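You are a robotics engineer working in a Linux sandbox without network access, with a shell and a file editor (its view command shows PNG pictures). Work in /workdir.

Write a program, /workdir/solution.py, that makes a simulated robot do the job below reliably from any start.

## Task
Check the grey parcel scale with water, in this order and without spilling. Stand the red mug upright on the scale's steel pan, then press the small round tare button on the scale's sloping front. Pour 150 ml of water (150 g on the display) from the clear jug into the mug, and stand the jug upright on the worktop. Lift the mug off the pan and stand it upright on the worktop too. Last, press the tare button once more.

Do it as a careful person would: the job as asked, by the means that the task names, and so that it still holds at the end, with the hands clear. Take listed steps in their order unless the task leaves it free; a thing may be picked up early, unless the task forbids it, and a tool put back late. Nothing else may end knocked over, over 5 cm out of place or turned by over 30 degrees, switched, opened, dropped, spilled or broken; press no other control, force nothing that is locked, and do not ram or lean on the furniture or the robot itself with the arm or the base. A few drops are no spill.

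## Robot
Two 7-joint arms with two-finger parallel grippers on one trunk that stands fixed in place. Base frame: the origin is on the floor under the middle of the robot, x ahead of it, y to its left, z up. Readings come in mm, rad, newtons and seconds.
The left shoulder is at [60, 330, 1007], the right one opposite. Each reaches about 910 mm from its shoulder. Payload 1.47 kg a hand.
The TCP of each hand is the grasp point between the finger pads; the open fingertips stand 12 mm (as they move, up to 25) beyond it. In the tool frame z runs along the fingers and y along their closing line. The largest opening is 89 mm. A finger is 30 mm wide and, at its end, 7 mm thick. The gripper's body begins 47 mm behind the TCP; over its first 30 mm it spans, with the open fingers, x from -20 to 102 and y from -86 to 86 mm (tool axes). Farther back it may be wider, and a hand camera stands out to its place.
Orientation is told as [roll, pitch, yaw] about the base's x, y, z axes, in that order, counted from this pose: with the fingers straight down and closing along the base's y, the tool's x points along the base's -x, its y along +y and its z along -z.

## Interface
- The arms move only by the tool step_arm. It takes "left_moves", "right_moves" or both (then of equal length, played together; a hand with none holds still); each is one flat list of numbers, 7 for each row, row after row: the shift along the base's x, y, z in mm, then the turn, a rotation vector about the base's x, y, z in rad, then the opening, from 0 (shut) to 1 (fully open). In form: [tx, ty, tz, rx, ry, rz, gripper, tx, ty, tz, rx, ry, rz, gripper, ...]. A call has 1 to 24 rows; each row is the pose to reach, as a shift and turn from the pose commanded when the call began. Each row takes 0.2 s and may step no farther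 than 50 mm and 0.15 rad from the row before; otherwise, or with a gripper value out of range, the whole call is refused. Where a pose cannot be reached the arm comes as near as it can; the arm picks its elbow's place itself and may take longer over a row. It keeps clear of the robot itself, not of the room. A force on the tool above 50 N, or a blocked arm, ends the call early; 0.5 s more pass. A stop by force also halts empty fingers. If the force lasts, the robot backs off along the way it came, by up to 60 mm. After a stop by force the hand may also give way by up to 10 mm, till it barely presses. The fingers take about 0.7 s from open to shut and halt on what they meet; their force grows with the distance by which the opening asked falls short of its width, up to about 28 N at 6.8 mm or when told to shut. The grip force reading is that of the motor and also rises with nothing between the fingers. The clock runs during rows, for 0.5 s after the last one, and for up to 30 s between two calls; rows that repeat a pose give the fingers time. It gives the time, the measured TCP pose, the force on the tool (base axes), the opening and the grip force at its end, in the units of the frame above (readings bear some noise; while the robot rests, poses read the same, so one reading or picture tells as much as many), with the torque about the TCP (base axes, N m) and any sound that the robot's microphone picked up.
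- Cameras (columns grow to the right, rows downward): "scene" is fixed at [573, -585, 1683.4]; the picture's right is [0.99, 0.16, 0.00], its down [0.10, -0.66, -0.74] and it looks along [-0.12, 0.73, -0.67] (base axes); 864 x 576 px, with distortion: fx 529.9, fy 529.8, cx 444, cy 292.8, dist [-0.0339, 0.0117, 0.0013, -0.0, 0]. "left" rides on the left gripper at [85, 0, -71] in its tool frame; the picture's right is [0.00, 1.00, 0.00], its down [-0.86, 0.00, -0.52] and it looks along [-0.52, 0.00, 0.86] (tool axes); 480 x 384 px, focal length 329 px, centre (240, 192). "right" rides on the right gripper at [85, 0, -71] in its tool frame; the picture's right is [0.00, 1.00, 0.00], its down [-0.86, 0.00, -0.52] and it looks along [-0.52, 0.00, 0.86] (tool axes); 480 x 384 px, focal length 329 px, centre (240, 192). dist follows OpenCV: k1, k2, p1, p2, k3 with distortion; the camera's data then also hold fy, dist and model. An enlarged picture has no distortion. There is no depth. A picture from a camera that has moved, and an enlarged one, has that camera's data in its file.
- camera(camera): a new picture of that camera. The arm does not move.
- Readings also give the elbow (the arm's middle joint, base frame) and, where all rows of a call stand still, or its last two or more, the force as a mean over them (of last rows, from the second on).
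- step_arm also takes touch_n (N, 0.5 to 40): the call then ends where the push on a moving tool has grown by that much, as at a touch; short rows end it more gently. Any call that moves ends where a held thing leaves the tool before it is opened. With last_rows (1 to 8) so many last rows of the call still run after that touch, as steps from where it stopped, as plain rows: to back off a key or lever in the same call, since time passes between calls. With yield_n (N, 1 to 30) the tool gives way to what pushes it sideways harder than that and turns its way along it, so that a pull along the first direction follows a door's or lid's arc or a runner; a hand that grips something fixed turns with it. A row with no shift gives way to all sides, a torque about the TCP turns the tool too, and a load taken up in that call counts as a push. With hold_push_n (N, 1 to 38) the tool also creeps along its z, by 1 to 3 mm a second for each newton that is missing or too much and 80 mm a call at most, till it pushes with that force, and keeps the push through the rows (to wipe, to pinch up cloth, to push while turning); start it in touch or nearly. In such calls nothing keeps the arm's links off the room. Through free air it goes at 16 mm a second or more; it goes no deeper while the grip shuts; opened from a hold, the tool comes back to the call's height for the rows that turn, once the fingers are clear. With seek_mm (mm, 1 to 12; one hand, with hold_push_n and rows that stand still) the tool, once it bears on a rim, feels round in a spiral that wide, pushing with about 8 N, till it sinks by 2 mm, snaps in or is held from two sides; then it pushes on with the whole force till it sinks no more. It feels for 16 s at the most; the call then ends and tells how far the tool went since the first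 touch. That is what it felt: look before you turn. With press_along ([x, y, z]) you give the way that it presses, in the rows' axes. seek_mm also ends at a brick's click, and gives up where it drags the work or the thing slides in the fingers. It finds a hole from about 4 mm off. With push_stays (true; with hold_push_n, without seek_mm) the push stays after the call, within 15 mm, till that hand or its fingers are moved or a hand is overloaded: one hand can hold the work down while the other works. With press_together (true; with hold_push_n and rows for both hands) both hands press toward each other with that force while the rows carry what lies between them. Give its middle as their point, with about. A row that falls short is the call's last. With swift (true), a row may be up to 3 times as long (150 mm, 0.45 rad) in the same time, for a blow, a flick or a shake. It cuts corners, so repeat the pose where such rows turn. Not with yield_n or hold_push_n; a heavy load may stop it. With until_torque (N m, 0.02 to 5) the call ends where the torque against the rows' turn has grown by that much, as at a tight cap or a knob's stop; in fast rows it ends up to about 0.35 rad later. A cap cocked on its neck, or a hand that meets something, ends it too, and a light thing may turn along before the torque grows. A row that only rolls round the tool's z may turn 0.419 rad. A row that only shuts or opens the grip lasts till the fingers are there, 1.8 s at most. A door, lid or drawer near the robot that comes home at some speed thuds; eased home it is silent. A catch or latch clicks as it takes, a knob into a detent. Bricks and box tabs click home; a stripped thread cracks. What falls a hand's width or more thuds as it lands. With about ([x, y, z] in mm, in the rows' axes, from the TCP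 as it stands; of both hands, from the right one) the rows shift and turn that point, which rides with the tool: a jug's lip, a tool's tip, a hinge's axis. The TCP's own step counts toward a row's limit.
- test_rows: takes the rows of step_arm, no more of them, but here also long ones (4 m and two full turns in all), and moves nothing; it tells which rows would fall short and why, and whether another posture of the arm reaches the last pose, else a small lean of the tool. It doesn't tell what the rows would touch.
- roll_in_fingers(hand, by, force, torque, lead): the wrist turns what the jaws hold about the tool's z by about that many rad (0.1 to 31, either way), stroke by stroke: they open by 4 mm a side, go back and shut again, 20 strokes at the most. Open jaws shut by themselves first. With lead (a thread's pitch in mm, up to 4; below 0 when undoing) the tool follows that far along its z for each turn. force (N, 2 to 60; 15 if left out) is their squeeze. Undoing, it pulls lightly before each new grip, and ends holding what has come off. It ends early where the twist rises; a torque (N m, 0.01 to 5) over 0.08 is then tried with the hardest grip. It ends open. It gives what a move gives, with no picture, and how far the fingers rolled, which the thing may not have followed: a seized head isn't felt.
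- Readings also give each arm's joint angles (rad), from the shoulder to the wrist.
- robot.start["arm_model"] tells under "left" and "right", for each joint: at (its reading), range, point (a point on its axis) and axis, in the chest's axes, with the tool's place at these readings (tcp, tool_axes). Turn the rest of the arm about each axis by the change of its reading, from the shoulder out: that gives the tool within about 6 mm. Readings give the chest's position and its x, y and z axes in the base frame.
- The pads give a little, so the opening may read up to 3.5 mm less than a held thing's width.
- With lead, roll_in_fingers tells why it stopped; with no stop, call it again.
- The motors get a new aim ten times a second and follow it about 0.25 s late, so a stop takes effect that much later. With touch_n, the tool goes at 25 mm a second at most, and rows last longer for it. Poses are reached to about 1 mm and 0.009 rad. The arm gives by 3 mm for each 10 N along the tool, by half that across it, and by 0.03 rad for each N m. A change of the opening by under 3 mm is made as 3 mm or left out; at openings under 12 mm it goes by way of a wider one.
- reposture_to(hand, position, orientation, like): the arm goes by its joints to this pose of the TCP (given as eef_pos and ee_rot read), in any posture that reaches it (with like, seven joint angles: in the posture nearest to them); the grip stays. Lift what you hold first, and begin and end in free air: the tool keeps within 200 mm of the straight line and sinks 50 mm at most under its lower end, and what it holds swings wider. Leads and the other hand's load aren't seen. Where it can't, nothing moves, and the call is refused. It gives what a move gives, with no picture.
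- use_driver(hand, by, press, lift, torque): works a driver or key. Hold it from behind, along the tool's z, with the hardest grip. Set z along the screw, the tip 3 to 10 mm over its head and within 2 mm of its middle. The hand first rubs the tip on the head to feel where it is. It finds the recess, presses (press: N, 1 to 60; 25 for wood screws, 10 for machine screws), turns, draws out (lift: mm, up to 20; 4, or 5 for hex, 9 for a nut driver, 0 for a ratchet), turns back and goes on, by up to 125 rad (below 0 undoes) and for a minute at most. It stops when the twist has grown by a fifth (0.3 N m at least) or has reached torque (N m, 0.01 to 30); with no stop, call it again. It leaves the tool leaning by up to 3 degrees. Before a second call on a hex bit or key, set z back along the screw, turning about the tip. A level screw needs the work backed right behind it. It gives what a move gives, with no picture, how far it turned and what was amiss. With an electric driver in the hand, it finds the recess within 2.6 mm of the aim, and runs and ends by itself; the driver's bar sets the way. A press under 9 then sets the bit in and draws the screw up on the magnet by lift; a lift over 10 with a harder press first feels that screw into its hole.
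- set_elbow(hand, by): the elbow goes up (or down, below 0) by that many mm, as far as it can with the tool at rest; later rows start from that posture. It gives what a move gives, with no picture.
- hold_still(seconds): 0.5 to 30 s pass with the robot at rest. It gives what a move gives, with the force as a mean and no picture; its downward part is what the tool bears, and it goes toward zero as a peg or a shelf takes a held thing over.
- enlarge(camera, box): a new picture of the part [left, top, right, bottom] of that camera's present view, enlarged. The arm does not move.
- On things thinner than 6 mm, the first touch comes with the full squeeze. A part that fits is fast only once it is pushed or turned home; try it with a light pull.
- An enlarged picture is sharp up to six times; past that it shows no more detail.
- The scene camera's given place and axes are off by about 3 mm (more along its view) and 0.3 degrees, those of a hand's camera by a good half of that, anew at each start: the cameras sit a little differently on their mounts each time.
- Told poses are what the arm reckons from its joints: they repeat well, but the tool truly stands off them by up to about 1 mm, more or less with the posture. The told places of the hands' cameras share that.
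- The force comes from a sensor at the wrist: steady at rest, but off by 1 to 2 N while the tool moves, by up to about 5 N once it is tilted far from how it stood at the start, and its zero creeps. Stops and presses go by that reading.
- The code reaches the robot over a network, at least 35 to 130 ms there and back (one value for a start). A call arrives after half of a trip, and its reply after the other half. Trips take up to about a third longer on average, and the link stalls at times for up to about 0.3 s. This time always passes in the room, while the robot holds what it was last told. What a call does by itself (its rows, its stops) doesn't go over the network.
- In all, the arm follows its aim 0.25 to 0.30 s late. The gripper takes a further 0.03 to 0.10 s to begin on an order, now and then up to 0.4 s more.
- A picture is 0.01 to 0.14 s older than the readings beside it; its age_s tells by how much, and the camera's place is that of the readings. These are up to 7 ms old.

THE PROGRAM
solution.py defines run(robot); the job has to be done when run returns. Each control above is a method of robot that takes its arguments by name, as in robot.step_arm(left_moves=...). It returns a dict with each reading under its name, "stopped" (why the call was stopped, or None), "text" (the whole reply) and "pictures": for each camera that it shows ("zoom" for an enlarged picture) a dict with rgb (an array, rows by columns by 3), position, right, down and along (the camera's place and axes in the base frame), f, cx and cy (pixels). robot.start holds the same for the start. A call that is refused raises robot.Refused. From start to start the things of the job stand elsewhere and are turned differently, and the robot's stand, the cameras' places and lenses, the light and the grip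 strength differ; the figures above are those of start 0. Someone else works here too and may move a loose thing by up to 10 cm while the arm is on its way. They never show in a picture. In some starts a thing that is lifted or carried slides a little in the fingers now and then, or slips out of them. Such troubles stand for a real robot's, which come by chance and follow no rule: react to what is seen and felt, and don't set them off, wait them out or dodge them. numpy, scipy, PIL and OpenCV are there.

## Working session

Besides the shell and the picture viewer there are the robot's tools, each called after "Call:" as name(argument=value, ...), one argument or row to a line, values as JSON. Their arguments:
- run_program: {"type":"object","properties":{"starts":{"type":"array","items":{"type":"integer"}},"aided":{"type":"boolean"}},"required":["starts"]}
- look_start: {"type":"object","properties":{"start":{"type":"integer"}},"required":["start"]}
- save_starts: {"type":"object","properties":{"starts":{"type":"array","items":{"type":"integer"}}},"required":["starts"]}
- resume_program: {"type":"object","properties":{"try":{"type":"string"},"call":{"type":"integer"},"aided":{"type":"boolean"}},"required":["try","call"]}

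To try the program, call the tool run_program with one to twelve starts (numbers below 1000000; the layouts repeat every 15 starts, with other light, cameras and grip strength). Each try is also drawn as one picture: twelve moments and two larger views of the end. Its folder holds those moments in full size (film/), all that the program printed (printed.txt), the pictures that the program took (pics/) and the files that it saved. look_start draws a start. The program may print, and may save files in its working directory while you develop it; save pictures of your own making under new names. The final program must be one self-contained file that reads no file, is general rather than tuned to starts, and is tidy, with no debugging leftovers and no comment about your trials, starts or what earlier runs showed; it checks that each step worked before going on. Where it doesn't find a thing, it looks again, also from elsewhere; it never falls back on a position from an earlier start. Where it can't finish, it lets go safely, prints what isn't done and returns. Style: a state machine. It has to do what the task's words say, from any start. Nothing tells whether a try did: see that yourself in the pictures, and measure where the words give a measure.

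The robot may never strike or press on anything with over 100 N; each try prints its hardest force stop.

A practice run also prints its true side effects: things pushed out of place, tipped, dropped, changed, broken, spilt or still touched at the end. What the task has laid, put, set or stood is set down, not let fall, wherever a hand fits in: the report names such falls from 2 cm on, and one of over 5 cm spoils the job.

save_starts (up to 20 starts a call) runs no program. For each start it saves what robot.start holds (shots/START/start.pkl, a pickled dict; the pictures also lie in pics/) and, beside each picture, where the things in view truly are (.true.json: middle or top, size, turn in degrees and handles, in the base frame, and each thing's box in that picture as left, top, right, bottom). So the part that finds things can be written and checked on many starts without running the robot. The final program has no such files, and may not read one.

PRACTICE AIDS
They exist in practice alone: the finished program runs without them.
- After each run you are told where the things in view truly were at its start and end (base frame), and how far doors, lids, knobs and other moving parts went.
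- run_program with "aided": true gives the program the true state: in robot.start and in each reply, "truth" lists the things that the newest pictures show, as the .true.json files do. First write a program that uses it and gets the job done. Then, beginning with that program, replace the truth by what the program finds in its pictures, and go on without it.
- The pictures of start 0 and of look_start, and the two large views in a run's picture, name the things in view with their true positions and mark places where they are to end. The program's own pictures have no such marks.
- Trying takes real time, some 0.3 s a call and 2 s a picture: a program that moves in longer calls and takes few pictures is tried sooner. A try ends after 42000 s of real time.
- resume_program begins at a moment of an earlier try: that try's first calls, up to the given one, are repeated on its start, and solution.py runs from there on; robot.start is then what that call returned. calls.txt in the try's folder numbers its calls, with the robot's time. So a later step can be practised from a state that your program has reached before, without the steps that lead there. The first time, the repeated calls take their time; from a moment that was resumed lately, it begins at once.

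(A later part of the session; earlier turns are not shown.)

```bash
cd /workdir; cat src/a_head.py src/b_geom.py src/c_arm.py src/d_ways.py
```

```text
"""Check a parcel scale with 150 g of water, using two arms.

Lengths are in mm and poses are 4x4 matrices in the robot's base frame. The frames of the things:
  scale  origin in the middle of the pan's top, x to its right, y to its back, z up
  mug    origin in the middle of its foot, x toward the handle, z up
  jug    origin in the middle of its foot, x toward the handle (the spout is at -x), z up
"""
import collections
import contextlib
import functools
import itertools
import re

import cv2
import numpy as np
from numpy.linalg import inv, norm
from scipy.spatial.transform import Rotation

TARGET_GRAMS = 150

# The things' own measures.
PAN_HEIGHT = 105                                  # of the pan's top over the worktop
PAN_CORNERS = np.array([[x, y, -3.0] for x, y in ((-159, -114), (159, -114), (159, 116), (-159, 116))])
BUTTON = np.array([60, -164.5, -39.0])            # middle of the tare button's face
SLOPE = np.array([0, -0.51, 0.86])                # normal of the scale's sloping front
WINDOW = np.array([0, 125, 277.0])                # middle of the display's window
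MUG_HEIGHT, MUG_RADIUS = 95, 39
MUG_MIDDLE = np.array([0, 0, MUG_HEIGHT / 2])
JUG_HEIGHT, JUG_RADIUS, JUG_FOOT_RADIUS = 209, 49, 50
LIP = np.array([-61, 0, 209.0])                   # where the water leaves the spout
HANDLE_BAR = np.array([104, 0, 136.0])            # where the fingers take the jug's handle


class Trouble(Exception):
    """A step did not work; the state machine decides how to go on."""


class NoWay(Trouble):
    """An arm can't get where it should; nothing has been touched."""


# ---------------------------------------------------------------- geometry

X, Y, Z = np.eye(3)
FINGERS_DOWN = np.diag([-1.0, 1.0, -1.0])
HANDS = ("left", "right")
CAMERAS = ("scene", *HANDS)


def other(hand):
    return HANDS[hand == "left"]


def unit(v):
    v = np.asarray(v, float)
    return v / norm(v, axis=-1, keepdims=True)


def pose(R=np.eye(3), p=(0, 0, 0)):
    T = np.eye(4)
    T[:3, :3], T[:3, 3] = R, p
    return T


def shift(*p):
    return pose(p=np.ravel(p))


def rotation(vector):
    return cv2.Rodrigues(np.asarray(vector, float))[0]


def turn(axis, degrees, about=(0, 0, 0)):
    R = rotation(unit(axis) * np.radians(degrees))
    return pose(R, np.asarray(about, float) - R @ np.asarray(about, float))


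def standing(p, heading):
    """The pose of an upright thing."""
    return shift(p) @ turn(Z, heading)


def facing(z, x, p):
    """The pose at p whose z axis is z and whose x axis is as near to x as can be."""
    z = unit(z)
    x = unit(x - z * np.dot(x, z))
    return pose(np.column_stack([x, np.cross(z, x), z]), p)


def apply(T, points):
    """Points (k, 3) or a point, carried by a pose or by a stack of poses."""
    points = np.asarray(points, float)
    if points.ndim == 1:
        return T[..., :3, :3] @ points + T[..., :3, 3]
    return points @ np.swapaxes(T[..., :3, :3], -1, -2) + T[..., None, :3, 3]


def bearing(v):
    return float(np.degrees(np.arctan2(v[1], v[0])))


def heading_of(T):
    """Where a thing's x axis would point if the thing were righted about its y axis."""
    return bearing(T[:3, 1]) - 90


def lean_of(T):
    return float(np.degrees(np.arccos(np.clip(T[2, 2], -1, 1))))


def has_fallen(T):
    return lean_of(T) > 10


def wrap(degrees):
    return (degrees + 180) % 360 - 180


def step_between(A, B):
    """Shift and rotation vector from pose A to pose B."""
    return B[:3, 3] - A[:3, 3], cv2.Rodrigues(B[:3, :3] @ A[:3, :3].T)[0].ravel()


def line(A, B, n):
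    """n poses on the straight way from A (left out) to B."""
    d, w = step_between(A, B)
    return [pose(rotation(w * k / n) @ A[:3, :3], A[:3, 3] + d * k / n) for k in range(1, n + 1)]


def arc(radius, height, degrees):
    a = np.radians(degrees)
    return np.column_stack([radius * np.cos(a), radius * np.sin(a), np.full(len(a), height)])


def circle(radius, height, n):
    return arc(radius, height, np.arange(n) * 360 / n)


# ---------------------------------------------------------------- arms and the room around them

FULL_OPENING = 89
CAMERA_MOUNT = facing([-0.5175, 0, 0.8557], Y, [85, 0, -71])
# Balls (x, y, z, radius) that cover the hand in the tool's frame, and the held things in theirs.
HAND_BALLS = np.array([[0, 0, -250, 55], [0, 0, -200, 50], [0, 0, -155, 48], [0, 22, -115, 44], [0, -22, -115, 44],
                       [0, 30, -80, 34], [0, -30, -80, 34], [85, 0, -74, 25], [58, 0, -100, 22], [-45, 0, -125, 30]],
                      float)
BALLS = {
    "mug": np.array([[*p, 20] for h in (19, 77) for p in circle(24, h, 6)] + [[60, 0, 55, 24]], float),
    "jug": np.array([[*p, 25] for r, h in ((38, 23), (38, 70), (32, 125), (30, 188)) for p in circle(r, h, 8)]
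                    + [[-52, 0, 202, 12], [90, 0, 160, 26], [90, 0, 100, 26]], float)}
# The room that the open fingers take as they shut on the mug, and the hand's body, in the tool's frame.
FINGER_BOX, PALM_BOX = ((-15, 38, -47), (15, 55, 15)), ((-30, -86, -200), (102, 86, -47))
FINGER_CORNERS = np.array(list(itertools.product((-15, 15), (-55, -38, 38, 55), (-25, 15), (0,))), float)


def finger_balls(opening):
    shut = np.array([[0, side * y, z, radius] for side in (1, -1)
                     for y, z, radius in ((2, 2, 16), (6, -22, 18), (22, -52, 22))], float)
    return shut + np.asarray(opening)[..., None, None] / 2 * np.sign(shut) * [0, 1, 0, 0]


def carry_balls(T, balls):
    centres = apply(T, balls[..., :3])
    return np.concatenate([centres, np.broadcast_to(balls[..., 3:], centres.shape[:-1] + (1,))], -1)


class Arm:
    """Kinematics of one arm; every method works on a batch of postures."""

    def __init__(self, start, hand):
        model = start["arm_model"][hand]
        chest = pose(np.array(start["chest axes"]).T, start["chest position"])
        self.reference = np.array(model["at"])
        self.low, self.high = np.array(model["range"]).T
        self.points = apply(chest, model["point"])
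        self.axes = unit(np.array(model["axis"]) @ chest[:3, :3].T)
        self.crosses = np.array([np.cross(np.eye(3), a) for a in self.axes])
        self.tool = chest @ facing(model["tool_axes"][2], np.array(model["tool_axes"][0]), model["tcp"])
        self.shoulder = self.points[0]
        self.mirror = np.sign(self.axes[0, 2])
        self.column = np.array([[*(self.shoulder - depth * Z), 75] for depth in (0, 100, 200)])

    def forward(self, q):
        """Tool poses, joint points and joint axes."""
        angle = (np.atleast_2d(q) - self.reference)[..., None, None]
        turns = np.eye(3) + np.sin(angle) * self.crosses + (1 - np.cos(angle)) * (self.crosses @ self.crosses)
        n = len(angle)
        points, axes = np.empty((n, 7, 3)), np.empty((n, 7, 3))
        R, p = np.broadcast_to(np.eye(3), (n, 3, 3)), self.shoulder
        for i in range(7):
            p = p + R @ (self.points[i] - self.points[max(i - 1, 0)])
            points[:, i], axes[:, i] = p, R @ self.axes[i]
            R = R @ turns[:, i]
        T = np.tile(np.eye(4), (n, 1, 1))
        T[:, :3, :3], T[:, :3, 3] = R @ self.tool[:3, :3], p + R @ (self.tool[:3, 3] - self.points[6])
        return T, points, axes

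    def solve(self, goal, q, rounds):
        """The postures that reach the goal poses with the least change from q, and how far they miss."""
        reach = 300.0
        for k in range(rounds + 1):
            T, points, axes = self.forward(q)
            D = goal[..., :3, :3] @ np.swapaxes(T[:, :3, :3], 1, 2)
            sine = (D[:, [2, 0, 1], [1, 2, 0]] - D[:, [1, 2, 0], [2, 0, 1]]) / 2
            size = norm(sine, axis=1) + 1e-12
            angle = np.arctan2(size, (np.trace(D, axis1=1, axis2=2) - 1) / 2)
            miss = np.hstack([(goal[..., :3, 3] - T[:, :3, 3]) / reach, sine * (angle / size)[:, None]])
            if k == rounds:
                return q, norm(miss, axis=1) * reach
            Jt = np.concatenate([np.cross(axes, T[:, None, :3, 3] - points) / reach, axes], 2)
            dq = (Jt @ np.linalg.solve(np.swapaxes(Jt, 1, 2) @ Jt + 1e-3 * np.eye(6), miss[..., None]))[..., 0]
            dq *= np.minimum(1, 0.5 / (np.abs(dq).max(1, keepdims=True) + 1e-9))
            q = np.clip(q + dq, self.low, self.high)

    def track(self, poses, q):
        """The postures that the arm takes when it follows the poses from the posture q."""
        postures = [np.atleast_2d(q)]
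        for T in poses:
            postures.append(self.solve(T, postures[-1], 5)[0])
        return np.vstack(postures[1:])

    def seeds(self, goal, n, rng):
        """Postures with the elbow up, turned roughly toward the goal."""
        _, points, _ = self.forward(np.array([0, 0, 0, 1.5, 0, 1.5, 0]) * np.ones((1, 7)))
        swing = wrap(bearing(goal[:3, 3] - self.shoulder) - bearing(points[0, 4] - self.shoulder))
        middle = np.array([np.radians(swing) * self.mirror, 0, 0, 1.6, 0, 1.2, 0])
        spread = np.array([1.0, 0.7, 0.9, 0.7, 1.8, 1.2, 2.6])
        return np.clip(middle + spread * rng.uniform(-1, 1, (n, 7)), self.low, self.high)

    def leeway(self, q):
        """How far (rad) the postures are from a joint's end, or from a stretched elbow."""
        _, points, _ = self.forward(q)
        upper, lower = unit(points[:, 3] - points[:, 1]), unit(points[:, 4] - points[:, 3])
        bend = np.arccos(np.clip((upper * lower).sum(1), -1, 1))
        return np.minimum(np.minimum(q - self.low, self.high - q).min(1), bend - 0.25)

    def balls(self, q):
        """Tool poses, and balls that cover the links from the upper arm to the hand's body."""
        T, points, axes = self.forward(q)
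        shoulder, top, elbow, wrist = points[:, 1], points[:, 2], points[:, 3], points[:, 4]
        heel = wrist - axes[:, 4] * ((wrist - elbow) * axes[:, 4]).sum(1, keepdims=True)
        side2, side4, side6 = (self.mirror * axes[:, i] for i in (1, 3, 5))
        links = [(shoulder + 0.35 * (top - shoulder) + 30 * side2, 72), (shoulder + 0.7 * (top - shoulder), 58),
                 (elbow + 35 * side4, 66), (elbow - 55 * side4, 66)]
        links += [(heel + k * (wrist - heel) + a * side4 + b * side6, r) for k, a, b, r in (
            (0.1, -25, 0, 62), (0.3, 0, 0, 52), (0.5, 0, 0, 50), (0.68, 0, -35, 50), (0.85, 0, -58, 48),
            (1, 0, -58, 52), (1, 0, 10, 56))]
        links = np.stack([np.column_stack([c, np.full(len(c), r)]) for c, r in links], 1)
        return T, np.concatenate([links, carry_balls(T, HAND_BALLS)], 1)


def box_gap(p, low, high):
    d = np.maximum(np.asarray(low) - p, p - np.asarray(high))
    return norm(np.maximum(d, 0), axis=-1) + np.minimum(d.max(-1), 0)


def thing_gap(name, p):
    """Distance of points, given in its own frame, from the mug or the jug."""
    low_radius, top_radius, height, handle_low, handle_high = {
        "mug": (40, 40, 95, (30, -8, 22), (78, 8, 88)),
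        "jug": (64, 52, 211, (-64, -13, 50), (112, 13, 195))}[name]
    radius = low_radius + (top_radius - low_radius) * np.clip(p[..., 2] / height, 0, 1)
    d = np.stack([np.hypot(p[..., 0], p[..., 1]) - radius, np.abs(p[..., 2] - height / 2) - height / 2], -1)
    body = norm(np.maximum(d, 0), axis=-1) + np.minimum(d.max(-1), 0)
    return np.minimum(body, box_gap(p, handle_low, handle_high))


def ball_gap(a, b):
    """The least gap between each set of balls in a (n, k, 4) and the balls b (m, 4) or (n, m, 4)."""
    square = ((a[..., :3] ** 2).sum(-1)[..., None] + (b[..., :3] ** 2).sum(-1)[..., None, :]
              - 2 * a[..., :3] @ np.swapaxes(b[..., :3], -1, -2))
    return (np.sqrt(np.maximum(square, 0)) - a[..., 3, None] - b[..., None, :, 3]).min((-1, -2))


class Room:
    """What an arm has to keep clear of: the scale, the worktop, the wall, loose things and the other arm.

    All that lies ahead of the robot and under the height unseen counts as taken, while things are yet to be found.
    """

    FAR = 3000
    # Boxes in the scale's frame. Whatever stands beside the scale is given room up to the pan's height.
    BOXES = {"display": ((-92, 120, 212), (92, 170, 320)), "post": ((-20, 125, -110), (20, 170, 220)),
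             "wall": ((-FAR, 165, -FAR), (FAR, FAR, FAR)), "beside": ((165, -160, -FAR), (FAR, FAR, 10)),
             "doorway": ((-FAR, 20, -FAR), (-380, FAR, FAR))}

    def __init__(self, scale, worktop, unseen, things, robot_balls):
        self.scale, self.worktop, self.unseen = scale, worktop, unseen
        self.things, self.robot_balls = dict(things), robot_balls

    def gap(self, balls, skip=(), near=()):
        """The least gap of each set of balls (n, k, 4). The things named in near may be approached closely."""
        p = balls[..., :3]
        gaps = {"pole": np.hypot(p[..., 0] + 50, p[..., 1]) - 50}
        if self.unseen is not None:
            gaps["unseen"] = box_gap(p, (250, -self.FAR, -self.FAR), (self.FAR, self.FAR, self.unseen))
        if self.scale is not None:
            s = apply(inv(self.scale), p)
            gaps["worktop"] = p[..., 2] - self.worktop
            gaps["scale"] = np.maximum(box_gap(s, (-162, -203, -120), (162, 165, 0)), (s - BUTTON) @ SLOPE)
            gaps.update({name: box_gap(s, *box) for name, box in self.BOXES.items()})
        gaps.update({name: thing_gap(name, apply(inv(T), p)) for name, T in self.things.items()})
        least = np.min([g + 25 * (name in near) for name, g in gaps.items() if name not in skip], 0)
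        return np.minimum((least - balls[..., 3]).min(-1), ball_gap(balls, self.robot_balls))

    def arm_gap(self, arm, q, opening, load=None, touches=()):
        """The least gap of an arm in the postures q, with its fingers and its load (name, pose in the tool)."""
        T, body = arm.balls(q)
        carried = (load[0],) if load else ()
        own_root = np.concatenate([np.broadcast_to(arm.column, (len(T), 3, 4)), body[:, :4]], 1)
        tips = carry_balls(T, finger_balls(opening))
        gaps = [self.gap(body, skip=carried, near=touches),
                ball_gap(np.concatenate([body[:, 10:], tips], 1), own_root) + 40]
        if load:
            balls = carry_balls(T @ load[1], BALLS[load[0]])
            tips = np.concatenate([tips, balls], 1)
            gaps.append(ball_gap(balls, np.concatenate([own_root, body[:, 4:11]], 1)))
        gaps.append(self.gap(tips, skip=(*carried, *touches)))
        return np.min(gaps, 0)


# ---------------------------------------------------------------- planning

LEAST_GAP = 12
LEAST_LEEWAY = 0.12


class Leg:
    """A stretch of tool poses, what the hand carries on it and what it means to touch."""

    def __init__(self, poses, load=None, touches=(), opening=FULL_OPENING):
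        self.poses, self.load, self.touches, self.opening = poses, load, touches, opening


class Way:
    """One way of doing a step: named legs, a cost, and whatever the step wants to remember about it."""

    def __init__(self, legs, cost=0.0, **facts):
        self.legs, self.cost = legs, cost
        self.hand, self.posture, self.opening = None, None, FULL_OPENING
< truncated lines 341-390 >
...in (owners, entry, q, gap, leeway))
            if not len(owners):
                return []
    cost = np.array([way.cost for way in ways])[owners] + 0.08 * np.abs(entry - now).sum(1)
    cost += 3 * (1 - gap / 60) ** 2 + 4 * (1 - leeway / 0.6) ** 2
    ranked = {}
    for k in np.argsort(cost):
        if owners[k] not in ranked:
            facts = {**ways[owners[k]].__dict__, "cost": cost[k], "hand": hand, "posture": entry[k],
                     "plain_cost": ways[owners[k]].cost}
            ranked[owners[k]] = Way(**facts)
    return list(ranked.values())


def joint_route(arm, room, start, goal, opening):
    """Postures that lead from start to goal through free air, joined by straight lines in joint space."""
    def free(a, b):
        a, b = np.broadcast_arrays(np.atleast_2d(a), np.atleast_2d(b))
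        k = np.linspace(0, 1, int(np.abs(b - a).max() / 0.09) + 3)[:, None, None]
        q = a + k * (b - a)
        gap = room.arm_gap(arm, q.reshape(-1, 7), opening).reshape(len(k), -1)
        moved_off = 40 * np.abs(b - a).max(1) * np.minimum(k[..., 0], 1 - k[..., 0])
        return (gap >= np.minimum(30, np.minimum(gap[0], gap[-1]) - 3 + moved_off)).all(0)

    if free(start, goal)[0]:
        return [goal]
    rng = np.random.default_rng(0)
    from_start, to_goal = [], []
    for spread in (0.3, 0.5, 0.7, 1.0, 1.3):
        q = start + rng.uniform(0, 1, (240, 1)) * (goal - start) + rng.normal(0, spread, (240, 7))
        q = np.clip(q, arm.low + 0.15, arm.high - 0.15)
        q = q[(room.arm_gap(arm, q, opening) > 45) & (arm.leeway(q) > 0.1)]
        q = q[np.argsort(norm(q - start, axis=1) + norm(q - goal, axis=1))][:60]
        if not len(q):
            continue
        first, second = free(start, q), free(q, goal)
        if (first & second).any():
            return [q[first & second][0], goal]
        from_start += list(q[first][:6])
        to_goal += list(q[second][:6])
        for a in from_start if to_goal else ():
            joined = free(a, np.array(to_goal))
            if joined.any():
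                return [a, to_goal[np.argmax(joined)], goal]
    return None


# ---------------------------------------------------------------- the ways of doing each step

HANDLE_OPENING, LOOSE_OPENING, RIM_OPENING = 44, 38, 36
STAND_OFF = 100
FINGERTIP = 25                      # how far the shut fingertips stand beyond the TCP
POUR_BEGIN, POUR_END = 52, 92       # tilts (degrees) between which the spout has to be over the mug


def back_off(T, distance):
    return T @ shift(0, 0, -distance)


def raised(T, height):
    return shift(0, 0, height) @ T


def at_height(T, z):
    return raised(T, z - T[2, 3])


def lowest(T, name):
    return (apply(T, BALLS[name][:, :3])[:, 2] - BALLS[name][:, 3]).min()


def mug_grasp(heading, pitch, camera, place):
    """The tool's pose in the mug's frame. It points along the heading, which is counted from the mug's handle."""
    return turn(Z, heading) @ shift(place) @ turn(Y, pitch) @ facing(X, camera * Z, (-3, 0, 0))


def upright_grasps(mug, outward):
    """Grasps with their opening and cost: across the body, or on the rim where that can't be done."""
    for (pitch, camera), swing in itertools.product(((15, 1), (30, 1), (45, 1), (60, 1), (72, 1), (84, 1), (75, -1)),
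                                                    range(-90, 91, 15)):
        heading = wrap(outward + swing - heading_of(mug))
        cost = abs(swing) / 200 + abs(pitch - 55) / 60
        # The mug's handle has to be beyond the fingers, or under a steep hand.
        if abs(heading) < 57 or (pitch >= 45 and abs(heading) > 125 + max(0, 72 - pitch) / 2):
            yield mug_grasp(heading, pitch, camera, (MUG_HEIGHT - 20) * Z), FULL_OPENING, cost
        for side in (1, -1):
            if pitch >= 60 and abs(wrap(heading + 90 * side)) > 55:
                rim = (0, side * (MUG_RADIUS - 2), MUG_HEIGHT - 10)
                yield mug_grasp(heading, pitch, camera, rim), RIM_OPENING, cost + 1.5


def fallen_grasps(mug, room, righting):
    """Grasps from above on a fallen mug's body or handle; with righting, only those with which it can be stood up."""
    def room_gap(grasp):
        return room.gap(carry_balls(mug @ grasp, FINGER_CORNERS)[None], ("mug",))[0]

    outline = np.vstack([MUG_HANDLE, circle(MUG_RADIUS, 0, 12), circle(MUG_RADIUS, MUG_HEIGHT, 12)])
    pitches = (0, 10, 20, 32, 45, 60) if righting else (-45, -32, -20, -10, 0, 10, 20, 32, 45)
    for pitch, camera in itertools.product(pitches, (1,) if righting else (1, -1)):
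        grasp = mug_grasp(180, pitch, camera, (-67, 0, 62))
        if mug[2] @ grasp[:, 2] < -0.3 and room_gap(grasp) > 3:
            yield grasp, HANDLE_OPENING, 2.5
        for heading in range(-180, 180, 7):
            for height in (52, 52 + pitch / 3, 52 + pitch / 2):
                grasp = mug_grasp(heading, pitch, camera, height * Z)
                p = apply(inv(grasp), outline)
                p[:, 1] = np.abs(p[:, 1])
                handle_gap = box_gap(p[:len(MUG_HANDLE)], *FINGER_BOX).min() - 6
                if mug[2] @ grasp[:, 2] < -0.6 and handle_gap > 3 and box_gap(p, *PALM_BOX).min() > 5:
                    gap = min(handle_gap, room_gap(grasp))
                    if gap > 3:
                        yield grasp, FULL_OPENING, 8 / gap + abs(pitch - 20) / 60
                        break


def grounds_of(room, mug):
    """What the mug rests on, or may."""
    if has_fallen(mug):
        return "worktop", "scale", "beside"
    return ("scale",) if mug[2, 3] > room.worktop + PAN_HEIGHT / 2 else ("worktop",)


def mug_taking(arm, room, righting):
    """Ways to get hold of the mug. Round a fallen one, the fingers come close to what it rests on."""
    mug = room.things["mug"]
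    if has_fallen(mug):
        grasps, touches = fallen_grasps(mug, room, righting), ("mug", *grounds_of(room, mug))
    else:
        grasps, touches = upright_grasps(mug, bearing(mug[:3, 3] - arm.shoulder)), ("mug",)
    ways = []
    for grasp, opening, cost in grasps:
        take, entry = mug @ grasp, back_off(mug @ grasp, STAND_OFF)
        legs = {"enter": Leg([entry], opening=opening), "reach": Leg(line(entry, take, 3), None, touches, opening)}
        ways.append(Way(legs, cost, take=take, held=inv(grasp), opening=opening))
    return ways


def stood_mugs(arm, taken, spot):
    """Upright poses on the spot, with the hand pointing away from its shoulder, and their costs."""
    heading = bearing(taken.held[2, :3])
    return [(standing(spot, bearing(spot - arm.shoulder) + swing - heading), abs(swing) / 200)
            for swing in (-45, -22, 0, 22, 45)]


def laid_mugs(arm, taken, spot):
    """Lying poses on the spot, with the handle down on the same side as now, and their costs."""
    lying = turn(Y, 90) @ turn(Z, 65 * np.sign((taken.take @ taken.held)[2, 1])) @ shift(-MUG_MIDDLE)
    return [(standing(spot + MUG_RADIUS * Z, azimuth) @ lying, 0) for azimuth in range(0, 360, 30)]


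def mug_carrying(room, taken, ends):
    """The ways that go on from a hold on the mug to one of the ends (pose, cost)."""
    take, held, opening = taken.take, taken.held, taken.opening
    load, grip = ("mug", held), opening - 12
    ways = []
    for end, cost in ends:
        put = end @ inv(held)
        up, over = raised(take, 38), raised(put, 38)
        low, high = (up, over) if up[2, 3] < over[2, 3] else (over, up)
        across = np.cross(Z, unit(high[:3, 3] - low[:3, 3] + 1e-3 * X))
        straight = line(low, high, 4)[0]
        routes = ((0, 0, 38), (0.25, 0, 30), (0.25, 55, 30), (0.25, -55, 30), (0, 0, 135))
        for part, bow, clearance in ((0.25, 0, -60), (0, 0, 38)) if has_fallen(end) else routes:
            via = shift(bow * across) @ (straight if part else low)
            via = raised(via, room.worktop + PAN_HEIGHT + clearance - lowest(via @ held, "mug"))
            legs = {"lift": Leg(line(take, up, 1), load, grounds_of(room, take @ held), grip),
                    "carry": Leg(line(up, via, 6) + line(via, over, 6), load, (), grip),
                    "lower": Leg(line(over, put, 1), load, ("worktop",) if has_fallen(end) else grounds_of(room, end), grip),
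                    "leave": Leg(line(put, back_off(put, STAND_OFF), 2), None, ("mug",), opening)}
            ways.append(Way({**taken.legs, **legs}, taken.plain_cost + cost + clearance / 150 + part,
                            take=take, put=put, held=held, opening=opening))
    return ways


def jug_grasp(side, pitch):
    """The tool's pose in the jug's frame: from one side, one finger through the handle's loop, camera up."""
    return facing([0, side * np.cos(np.radians(pitch)), -np.sin(np.radians(pitch))], Z, HANDLE_BAR)


def tilted_jug(heading, tilt):
    return turn(Z, heading) @ turn(Y, -tilt)


def pouring_jug(mug, heading, tilt, spare=0):
    """The jug's pose with its lip just over the mug, a little short of the middle, and its foot clear of the pan."""
    jug = tilted_jug(heading, tilt)
    lip = apply(mug, MUG_HEIGHT * Z) + apply(turn(Z, heading), [9, 0, 22 + spare])
    jug = shift(lip - apply(jug, LIP)) @ jug
    return raised(jug, max(0, mug[2, 3] + 25 + spare - lowest(jug, "jug")))


def jug_carry(a, b, turn_by, n):
    """Poses of the jug from a to b; its heading changes by turn_by and its handle goes straight."""
    heading, tilt, last_tilt = heading_of(a), lean_of(a), lean_of(b)
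    first, last = apply(a, HANDLE_BAR), apply(b, HANDLE_BAR)
    poses = []
    for k in np.arange(1, n + 1) / n:
        jug = tilted_jug(heading + k * turn_by, tilt + k * (last_tilt - tilt))
        poses.append(shift(first + k * (last - first) - apply(jug, HANDLE_BAR)) @ jug)
    return poses


def carried_jug(foot, heading, level, tilt=20):
    """The jug over the place of its foot, tilted so that it wrenches less at the fingers."""
    jug = shift(foot) @ tilted_jug(heading, tilt)
    jug = shift((apply(standing(foot, heading), 110 * Z) - apply(jug, 110 * Z)) * [1, 1, 0]) @ jug
    return raised(jug, level - lowest(jug, "jug"))


def hand_swing(arm, jug, side):
    """By how many degrees the hand on the jug's handle points away from the arm's own direction."""
    return wrap(heading_of(jug) + 90 * side - bearing(apply(jug, HANDLE_BAR) - arm.shoulder))


def jug_taking(jug, grasp, up):
    take = jug @ grasp
    return {"enter": Leg([back_off(take, STAND_OFF)], opening=HANDLE_OPENING),
            "reach": Leg(line(back_off(take, STAND_OFF), take, 3), None, ("jug",), HANDLE_OPENING),
            "lift": Leg([T @ grasp for T in jug_carry(jug, up, 0, 5)], ("jug", inv(grasp)), ("worktop",), 18)}


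def pour_legs(arm, up, mug, grasp, side, heading):
    """From the lifted jug to the end of the pour."""
    load = ("jug", inv(grasp))
    ready = pouring_jug(mug, heading, 35, spare=25)
    turn_by = wrap(heading - heading_of(up))
    if abs(hand_swing(arm, up, side) + turn_by) > 200:
        turn_by -= 360 * np.sign(turn_by)
    tilting = [pouring_jug(mug, heading, tilt, spare=20 * (tilt < POUR_BEGIN))
               for tilt in np.linspace(43, POUR_END, 7)]
    return {"carry": Leg([T @ grasp for T in jug_carry(up, ready, turn_by, 14)], load, opening=18),
            "pour": Leg([T @ grasp for T in tilting], load, ("mug", "scale"), 18)}


def pour_ways(arm, room, eye):
    """Ways to take the jug by its handle and to pour into the mug, best with the jug's mouth toward the eye."""
    jug, mug = room.things["jug"], room.things["mug"]
    outward = bearing(mug[:3, 3] - arm.shoulder)
    ways = []
    for side, pitch, clearance in itertools.product((1, -1), (4, 14, 23, 32), (50, 140)):
        grasp = jug_grasp(side, pitch)
        up = carried_jug(jug[:3, 3], heading_of(jug), room.worktop + PAN_HEIGHT + clearance)
        taking = jug_taking(jug, grasp, up)
        for swing in range(-75, 76, 15):
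            heading = outward + swing - 90 * side
            unwatched = squareness(pouring_jug(mug, heading, 60), eye) < 0.45
            ways.append(Way({**taking, **pour_legs(arm, up, mug, grasp, side, heading)},
                            clearance / 200 + abs(pitch - 12) / 12 + unwatched, take=jug @ grasp, held=inv(grasp),
                            heading=heading, opening=HANDLE_OPENING))
    return ways


def press_ways(scale):
    """Ways to press the tare button with the shut fingertips, square to it or with their leading edge."""
    button, normal = apply(scale, BUTTON), scale[:3, :3] @ SLOPE
    ways = []
    for lean, toward, spin in itertools.product((0, 14, 26, 36), range(0, 360, 45), range(0, 360, 30)):
        if lean == 0 and toward:
            continue
        tip = facing(-normal, scale[:3, 1], button) @ turn(Z, toward) @ turn(Y, lean) @ turn(Z, spin - toward)
        edge = np.tanh(-8 * normal @ tip[:3, :2]) * [12, 4.5]
        press = tip @ shift(*-edge, -FINGERTIP)
        poised = shift(15 * normal) @ press
        entry = back_off(poised, 80)
        legs = {"enter": Leg([entry], opening=0), "press": Leg([*line(entry, poised, 2), press], None, ("scale",), 0)}
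        ways.append(Way(legs, lean / 10, press=press, opening=0))
    return ways


def look_ways(room, points, toward, distances, skip=(), cone=50):
    """Poses from which a hand's camera sees the points, from about the direction toward."""
    points = np.atleast_2d(points)
    middle = (points.min(0) + points.max(0)) / 2
    ways = []
    for azimuth, elevation, distance in itertools.product(range(0, 360, 18), (8, 22, 36, 50, 64, 78), distances):
        direction = apply(turn(Z, azimuth) @ turn(Y, -elevation), X)
        off = np.degrees(np.arccos(np.clip(direction @ unit(toward), -1, 1)))
        if off > cone:
            continue
        eye = middle + distance * direction
        rays = (eye + np.linspace(0.05, 0.86, 18)[:, None, None] * (points - eye)).reshape(1, -1, 3)
        sight = room.gap(np.concatenate([rays, np.zeros((1, rays.shape[1], 1))], -1), skip)[0]
        if sight < 8:
            continue
        for roll in (0, 180):
            # Aiming a little low in the picture keeps the points clear of the fingers.
            camera = facing(-direction, np.cross(Z, -direction), eye) @ turn(Z, roll) @ turn(X, -7)
            seen = apply(inv(camera), points)
            u, v = (seen[:, :2] / seen[:, 2:]).T
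            if np.abs(u).max() < 0.64 and v.min() > -0.52 and np.all(v < np.where(np.abs(u) < 0.26, 0.5, 0.13)):
                cost = (off / 35) ** 2 + distance / 350 + max(0, 1 - sight / 35)
                ways.append(Way({"enter": Leg([camera @ inv(CAMERA_MOUNT)])}, cost))
    return ways


def rest_ways(arm):
    """Poses beside the robot, out of the other arm's way."""
    out = np.sign(arm.shoulder[1])
    return [Way({"enter": Leg([shift(arm.shoulder + [x, out * y, 290]) @ turn(Z, out * yaw) @ pose(FINGERS_DOWN)])},
                abs(x - 200) / 100 + abs(y - 120) / 100)
            for x, y, yaw in itertools.product((120, 200, 280), (0, 120, 220), (0, 90, 180))]
```

```bash
cd /workdir; sed -n 195,298p src/c_arm.py; cat src/e_rig.py src/f_view.py
```

```text
class Way:
    """One way of doing a step: named legs, a cost, and whatever the step wants to remember about it."""

    def __init__(self, legs, cost=0.0, **facts):
        self.legs, self.cost = legs, cost
        self.hand, self.posture, self.opening = None, None, FULL_OPENING
        self.__dict__.update(facts)


def entry_postures(arm, room, ways, now, rng):
    """For each way, a few different postures that reach its first pose."""
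    groups = {}
    for i, way in enumerate(ways):
        groups.setdefault(next(iter(way.legs.values())).poses[0].round(3).tobytes(), []).append(i)
    first = [next(iter(ways[members[0]].legs.values())) for members in groups.values()]
    tries = int(np.clip(2400 // len(first), 10, 60))
    seeds = np.vstack([np.vstack([now, arm.seeds(leg.poses[0], tries - 1, rng)]) for leg in first])
    q, miss = arm.solve(np.repeat([leg.poses[0] for leg in first], tries, 0), seeds, 22)
    leeway = arm.leeway(q)
    elbow = arm.forward(q)[1][:, 3, 2] - arm.shoulder[2]
    good = (miss < 1) & (leeway > LEAST_LEEWAY) & (elbow > 60)
    good &= room.arm_gap(arm, q, np.repeat([leg.opening for leg in first], tries), touches=first[0].touches) > LEAST_GAP
    merit = np.minimum(leeway, 0.7) + elbow / 500
    owners, postures = [], []
    for g, members in enumerate(groups.values()):
        kept = []
        for k in sorted(np.flatnonzero(good[g * tries:(g + 1) * tries]) + g * tries, key=lambda k: -merit[k]):
            if len(kept) < 8 and all(np.abs(q[k] - q[j]).max() > 0.45 for j in kept):
                kept.append(k)
        for i, k in itertools.product(members, kept):
            owners.append(i)
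            postures.append(q[k])
    return np.array(owners, int), np.reshape(postures, (-1, 7))


def rank_ways(arm, hand, room, ways, now, stay=False, caution=1.0):
    """The ways that the arm can follow, best first. With stay, they begin in the posture now."""
    if stay:
        owners, entry = np.arange(len(ways)), np.tile(now, (len(ways), 1))
    elif ways:
        owners, entry = entry_postures(arm, room, ways, now, np.random.default_rng(0))
    if not ways or not len(owners):
        return []
    q = entry
    gap, leeway = np.full(len(q), 60.0), np.full(len(q), 0.6)
    for name, like in ways[0].legs.items():
        poses = np.array([way.legs[name].poses for way in ways])
        loads = like.load and np.array([way.legs[name].load[1] for way in ways])
        openings = np.array([way.legs[name].opening for way in ways])
        for k in range(poses.shape[1]):
            q, miss = arm.solve(poses[owners, k], q, 4)
            load = like.load and (like.load[0], loads[owners])
            gap = np.minimum(gap, room.arm_gap(arm, q, openings[owners], load, like.touches))
            leeway = np.minimum(leeway, arm.leeway(q))
            alive = (miss < 2) & (gap > caution * LEAST_GAP) & (leeway > caution * LEAST_LEEWAY)
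            owners, entry, q, gap, leeway = (a[alive] for a in (owners, entry, q, gap, leeway))
            if not len(owners):
                return []
    cost = np.array([way.cost for way in ways])[owners] + 0.08 * np.abs(entry - now).sum(1)
    cost += 3 * (1 - gap / 60) ** 2 + 4 * (1 - leeway / 0.6) ** 2
    ranked = {}
    for k in np.argsort(cost):
        if owners[k] not in ranked:
            facts = {**ways[owners[k]].__dict__, "cost": cost[k], "hand": hand, "posture": entry[k],
                     "plain_cost": ways[owners[k]].cost}
            ranked[owners[k]] = Way(**facts)
    return list(ranked.values())


def joint_route(arm, room, start, goal, opening):
    """Postures that lead from start to goal through free air, joined by straight lines in joint space."""
    def free(a, b):
        a, b = np.broadcast_arrays(np.atleast_2d(a), np.atleast_2d(b))
        k = np.linspace(0, 1, int(np.abs(b - a).max() / 0.09) + 3)[:, None, None]
        q = a + k * (b - a)
        gap = room.arm_gap(arm, q.reshape(-1, 7), opening).reshape(len(k), -1)
        moved_off = 40 * np.abs(b - a).max(1) * np.minimum(k[..., 0], 1 - k[..., 0])
        return (gap >= np.minimum(30, np.minimum(gap[0], gap[-1]) - 3 + moved_off)).all(0)

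    if free(start, goal)[0]:
        return [goal]
    rng = np.random.default_rng(0)
    from_start, to_goal = [], []
    for spread in (0.3, 0.5, 0.7, 1.0, 1.3):
        q = start + rng.uniform(0, 1, (240, 1)) * (goal - start) + rng.normal(0, spread, (240, 7))
        q = np.clip(q, arm.low + 0.15, arm.high - 0.15)
        q = q[(room.arm_gap(arm, q, opening) > 45) & (arm.leeway(q) > 0.1)]
        q = q[np.argsort(norm(q - start, axis=1) + norm(q - goal, axis=1))][:60]
        if not len(q):
            continue
        first, second = free(start, q), free(q, goal)
        if (first & second).any():
            return [q[first & second][0], goal]
        from_start += list(q[first][:6])
        to_goal += list(q[second][:6])
        for a in from_start if to_goal else ():
            joined = free(a, np.array(to_goal))
            if joined.any():
                return [a, to_goal[np.argmax(joined)], goal]
    return None


# ---------------------------------------------------------------- the robot

OUT_OF_REACH = "out of reach"


class Rig:
    """The robot's controls in terms of poses; it keeps the last readings and the poses last commanded."""

    def __init__(self, robot):
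        self.robot, self.reading = robot, robot.start
        self.arms = {hand: Arm(robot.start, hand) for hand in HANDS}
        self.aim = {hand: self.tool(hand) for hand in HANDS}
        self.opening = {hand: FULL_OPENING for hand in HANDS}

    def read(self, hand, name):
        return np.array(self.reading[f"{hand}_{name}"], float)

    def tool(self, hand):
        R = Rotation.from_euler("xyz", self.read(hand, "ee_rot")).as_matrix()
        return pose(R @ FINGERS_DOWN, self.read(hand, "eef_pos"))

    def joints(self, hand):
        return self.read(hand, "joint angles")

    def width(self, hand):
        return float(self.read(hand, "gripper_width"))

    def balls(self, hand):
        T, body = self.arms[hand].balls(self.joints(hand))
        return np.vstack([self.arms[hand].column, body[0], carry_balls(T[0], finger_balls(self.width(hand)))])

    def wait(self, seconds):
        self.reading = self.robot.hold_still(seconds=seconds)

    def photograph(self, camera, box=None):
        reply = self.robot.enlarge(camera=camera, box=box) if box else self.robot.camera(camera=camera)
        self.reading = {**self.reading, **reply}
        return reply["pictures"]["zoom" if box else camera]

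    def borne(self, hand):
        """The downward force on the resting tool."""
        self.wait(0.5)
        return -self.read(hand, "contact_force")[2]

    def step(self, hand, poses, **options):
        """One call with a row for each pose. Tells why the arm stopped early, if it did."""
        rows = [[*np.concatenate(step_between(self.aim[hand], T)), self.opening[hand] / FULL_OPENING] for T in poses]
        try:
            self.reading = self.robot.step_arm(**{f"{hand}_moves": np.ravel(rows).tolist()}, **options)
        except self.robot.Refused as refusal:
            raise Trouble(f"a move of the {hand} arm was refused: {refusal}") from refusal
        stopped = self.reading["stopped"] or (OUT_OF_REACH if OUT_OF_REACH in self.reading["text"] else None)
        self.aim[hand] = self.tool(hand) if stopped else poses[-1]
        return stopped

    def follow(self, hand, poses, mm=35.0, degrees=6.0, **options):
        """Goes through the poses at up to mm and degrees a row, starting and ending softly."""
        if not len(poses):
            return None
        poses = [self.aim[hand], *poses]
        steps = [step_between(a, b) for a, b in zip(poses, poses[1:])]
        lengths = [max(norm(d) / mm, np.degrees(norm(w)) / degrees, 1e-6) for d, w in steps]
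        marks = np.concatenate([[0], np.cumsum(lengths)])

        def at(mark):
            i = min(np.searchsorted(marks, mark, side="right"), len(steps)) - 1
            (d, w), k = steps[i], (mark - marks[i]) / lengths[i]
            return pose(rotation(k * w) @ poses[i][:3, :3], poses[i][:3, 3] + k * d)

        ends = np.linspace(0, marks[-1], int(marks[-1] / 21) + 2)
        for begin, end in zip(ends, ends[1:]):
            n = int(end - begin) + 3 if end - begin > 1 else 1
            pace = np.cumsum(np.minimum(np.minimum(np.arange(n), np.arange(n)[::-1]) + 1, 3) ** 0.6)
            stopped = self.step(hand, [at(begin + (end - begin) * k) for k in pace / pace[-1]], **options)
            if stopped:
                return stopped
        return None

    def move(self, hand, poses, **options):
        """Like follow, where nothing should stop the arm."""
        stopped = self.follow(hand, poses, **options)
        if stopped:
            raise Trouble(f"the {hand} arm stopped: {stopped}")

    def grip(self, hand, opening):
        if opening != self.opening[hand]:
            self.opening[hand] = opening
            self.step(hand, [self.aim[hand]])

    def go_to_posture(self, hand, room, goal, will_do):
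        """Takes an empty hand through free air to the posture goal, or to one near it of which will_do holds.

        Rows of poses leave the elbow to the robot, so they are used as far as they keep the arm near to its route.
        """
        arm, opening = self.arms[hand], self.width(hand)
        route = joint_route(arm, room, self.joints(hand), goal, opening)
        if route is None:
            raise NoWay(f"no free way for the {hand} arm")
        corners = [self.joints(hand), *route]
        ends = [q for a, b in zip(corners, corners[1:]) for q in np.linspace(a, b, int(np.abs(b - a).max() / 0.9) + 2)[1:]]
        for k, end in enumerate(ends):
            rest = [self.joints(hand), *ends[k:]]
            wanted = np.vstack([np.linspace(a, b, 11)[1:] for a, b in zip(rest, rest[1:])])
            poses, balls = arm.balls(wanted)
            reached = arm.track(poses, rest[0])
            reached_poses, reached_balls = arm.balls(reached)
            gap = room.arm_gap(arm, reached, opening)
            safe = ((gap > np.minimum(25, room.arm_gap(arm, wanted, opening) - 5)) & (arm.leeway(reached) > 0.03)
                    & (np.abs(reached_poses - poses).max((1, 2)) < 1))
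            if safe.all() and will_do(reached[-1]):
                self.move(hand, list(poses), mm=45, degrees=7.5)
                return
            on_route = safe[:10].all() and np.abs(reached_balls - balls)[:10].max() < 20 and k < len(ends) - 1
            if on_route or not self.reposture(hand, end):
                if not safe[:10].all():
                    raise NoWay(f"the {hand} arm can't change its posture")
                self.move(hand, list(poses[:10]), mm=45, degrees=7.5)

    def reposture(self, hand, q):
        """Moves by the joints, for the changes that rows of poses don't bring about. Tells whether the robot did."""
        T = self.arms[hand].forward(q)[0][0]
        angles = Rotation.from_matrix(T[:3, :3] @ FINGERS_DOWN).as_euler("xyz")
        try:
            self.reading = self.robot.reposture_to(hand=hand, position=T[:3, 3].tolist(), orientation=angles.tolist(),
                                                   like=q.tolist())
        except self.robot.Refused:
            return False
        self.aim[hand] = self.tool(hand) if self.reading["stopped"] else T
        if self.reading["stopped"]:
            raise Trouble(f"the {hand} arm stopped: {self.reading['stopped']}")
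        return True


# ---------------------------------------------------------------- pictures

class View:
    """A picture, its camera's place and lens, and the balls of the robot that may stand in its way."""

    def __init__(self, picture, camera=None, blinds=np.zeros((0, 4))):
        self.camera, self.rgb, self.blinds = camera, picture["rgb"], blinds
        self.place = pose(np.column_stack([picture["right"], picture["down"], picture["along"]]), picture["position"])
        self.focal = np.array([picture["f"], picture.get("fy", picture["f"])])
        self.centre = np.array([picture["cx"], picture["cy"]])
        self.distortion = picture.get("dist")
        self.size = np.array(self.rgb.shape[1::-1])
        self.layers = {}

    @property
    def eye(self):
        return self.place[:3, 3]

    def project(self, points):
        """Pixels of points in the base frame; what lies behind the camera lands far outside the picture."""
        p = (points - self.eye) @ self.place[:3, :3]
        xy = np.where(p[..., 2:] > 20, np.clip(p[..., :2] / np.maximum(p[..., 2:], 20), -2, 2), -2)
        if self.distortion is not None:
            k1, k2, p1, p2, k3 = self.distortion
            r2 = (xy ** 2).sum(-1, keepdims=True)
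            xy = xy * (1 + r2 * (k1 + r2 * (k2 + r2 * k3)) + 2 * (xy @ [p2, p1])[..., None]) + r2 * [p2, p1]
        return xy * self.focal + self.centre

    def ray(self, pixel):
        xy = (np.asarray(pixel, float) - self.centre) / self.focal
        if self.distortion is not None:
            xy = cv2.undistortPoints(xy.reshape(1, 1, 2), np.eye(3), np.asarray(self.distortion)).ravel()
        return unit(self.place[:3, :3] @ [*xy, 1])

    def pixels_per_mm(self, point):
        return self.focal[0] / max((point - self.eye) @ self.place[:3, 2], 20)

    def contains(self, pixels, margin=0):
        return np.all((pixels > margin) & (pixels < self.size - margin), -1)

    def sees(self, points, spare=0):
        """Which of the points lie in the picture, with no part of the robot before them."""
        rays, centres = points - self.eye, self.blinds[:, :3] - self.eye
        along = np.clip(rays @ centres.T / (rays ** 2).sum(1, keepdims=True), 0, 1)
        passing = norm(along[..., None] * rays[:, None] - centres, axis=-1)
        return self.contains(self.project(points), 3) & np.all(passing > self.blinds[:, 3] + spare, 1)

    def layer(self, kind, blur=0):
        """One measure of the picture's colours, blurred by about that many pixels."""
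        blur = blur and 1.4 ** round(np.log(blur) / np.log(1.4))
        if (kind, blur) not in self.layers:
            r, g, b = np.moveaxis(self.rgb.astype(np.float32), -1, 0)
            if blur:
                layer = cv2.GaussianBlur(self.layer(kind), (0, 0), blur)
            elif kind == "brightness":
                layer = np.log((r + g + b) / 3 + 25)
            elif kind == "warmth":
                layer = (r - g) / (r + g + 30)
            elif kind == "redness":
                layer = np.clip(((r - np.maximum(g, b)) / (r + 12) - 0.42) / 0.16, 0, 1)
            else:
                layer = g if kind == "green" else np.log(g + 20)
            self.layers[kind, blur] = layer
        return self.layers[kind, blur]

    def sample(self, kind, pixels, blur=0):
        grid = (pixels - 0.5).astype(np.float32).reshape(-1, pixels.shape[-2], 2)
        values = cv2.remap(self.layer(kind, blur), grid, None, cv2.INTER_LINEAR, borderMode=cv2.BORDER_REPLICATE)
        return values.reshape(pixels.shape[:-1])

    def flatten(self, kind, origin, across, down, half_size, step):
        """A layer as it would look from square in front of the plane through origin."""
        u, v = (np.arange(-half, half + step / 2, step) for half in half_size)
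        return self.sample(kind, self.project(origin + u[None, :, None] * across + v[:, None, None] * down))
```

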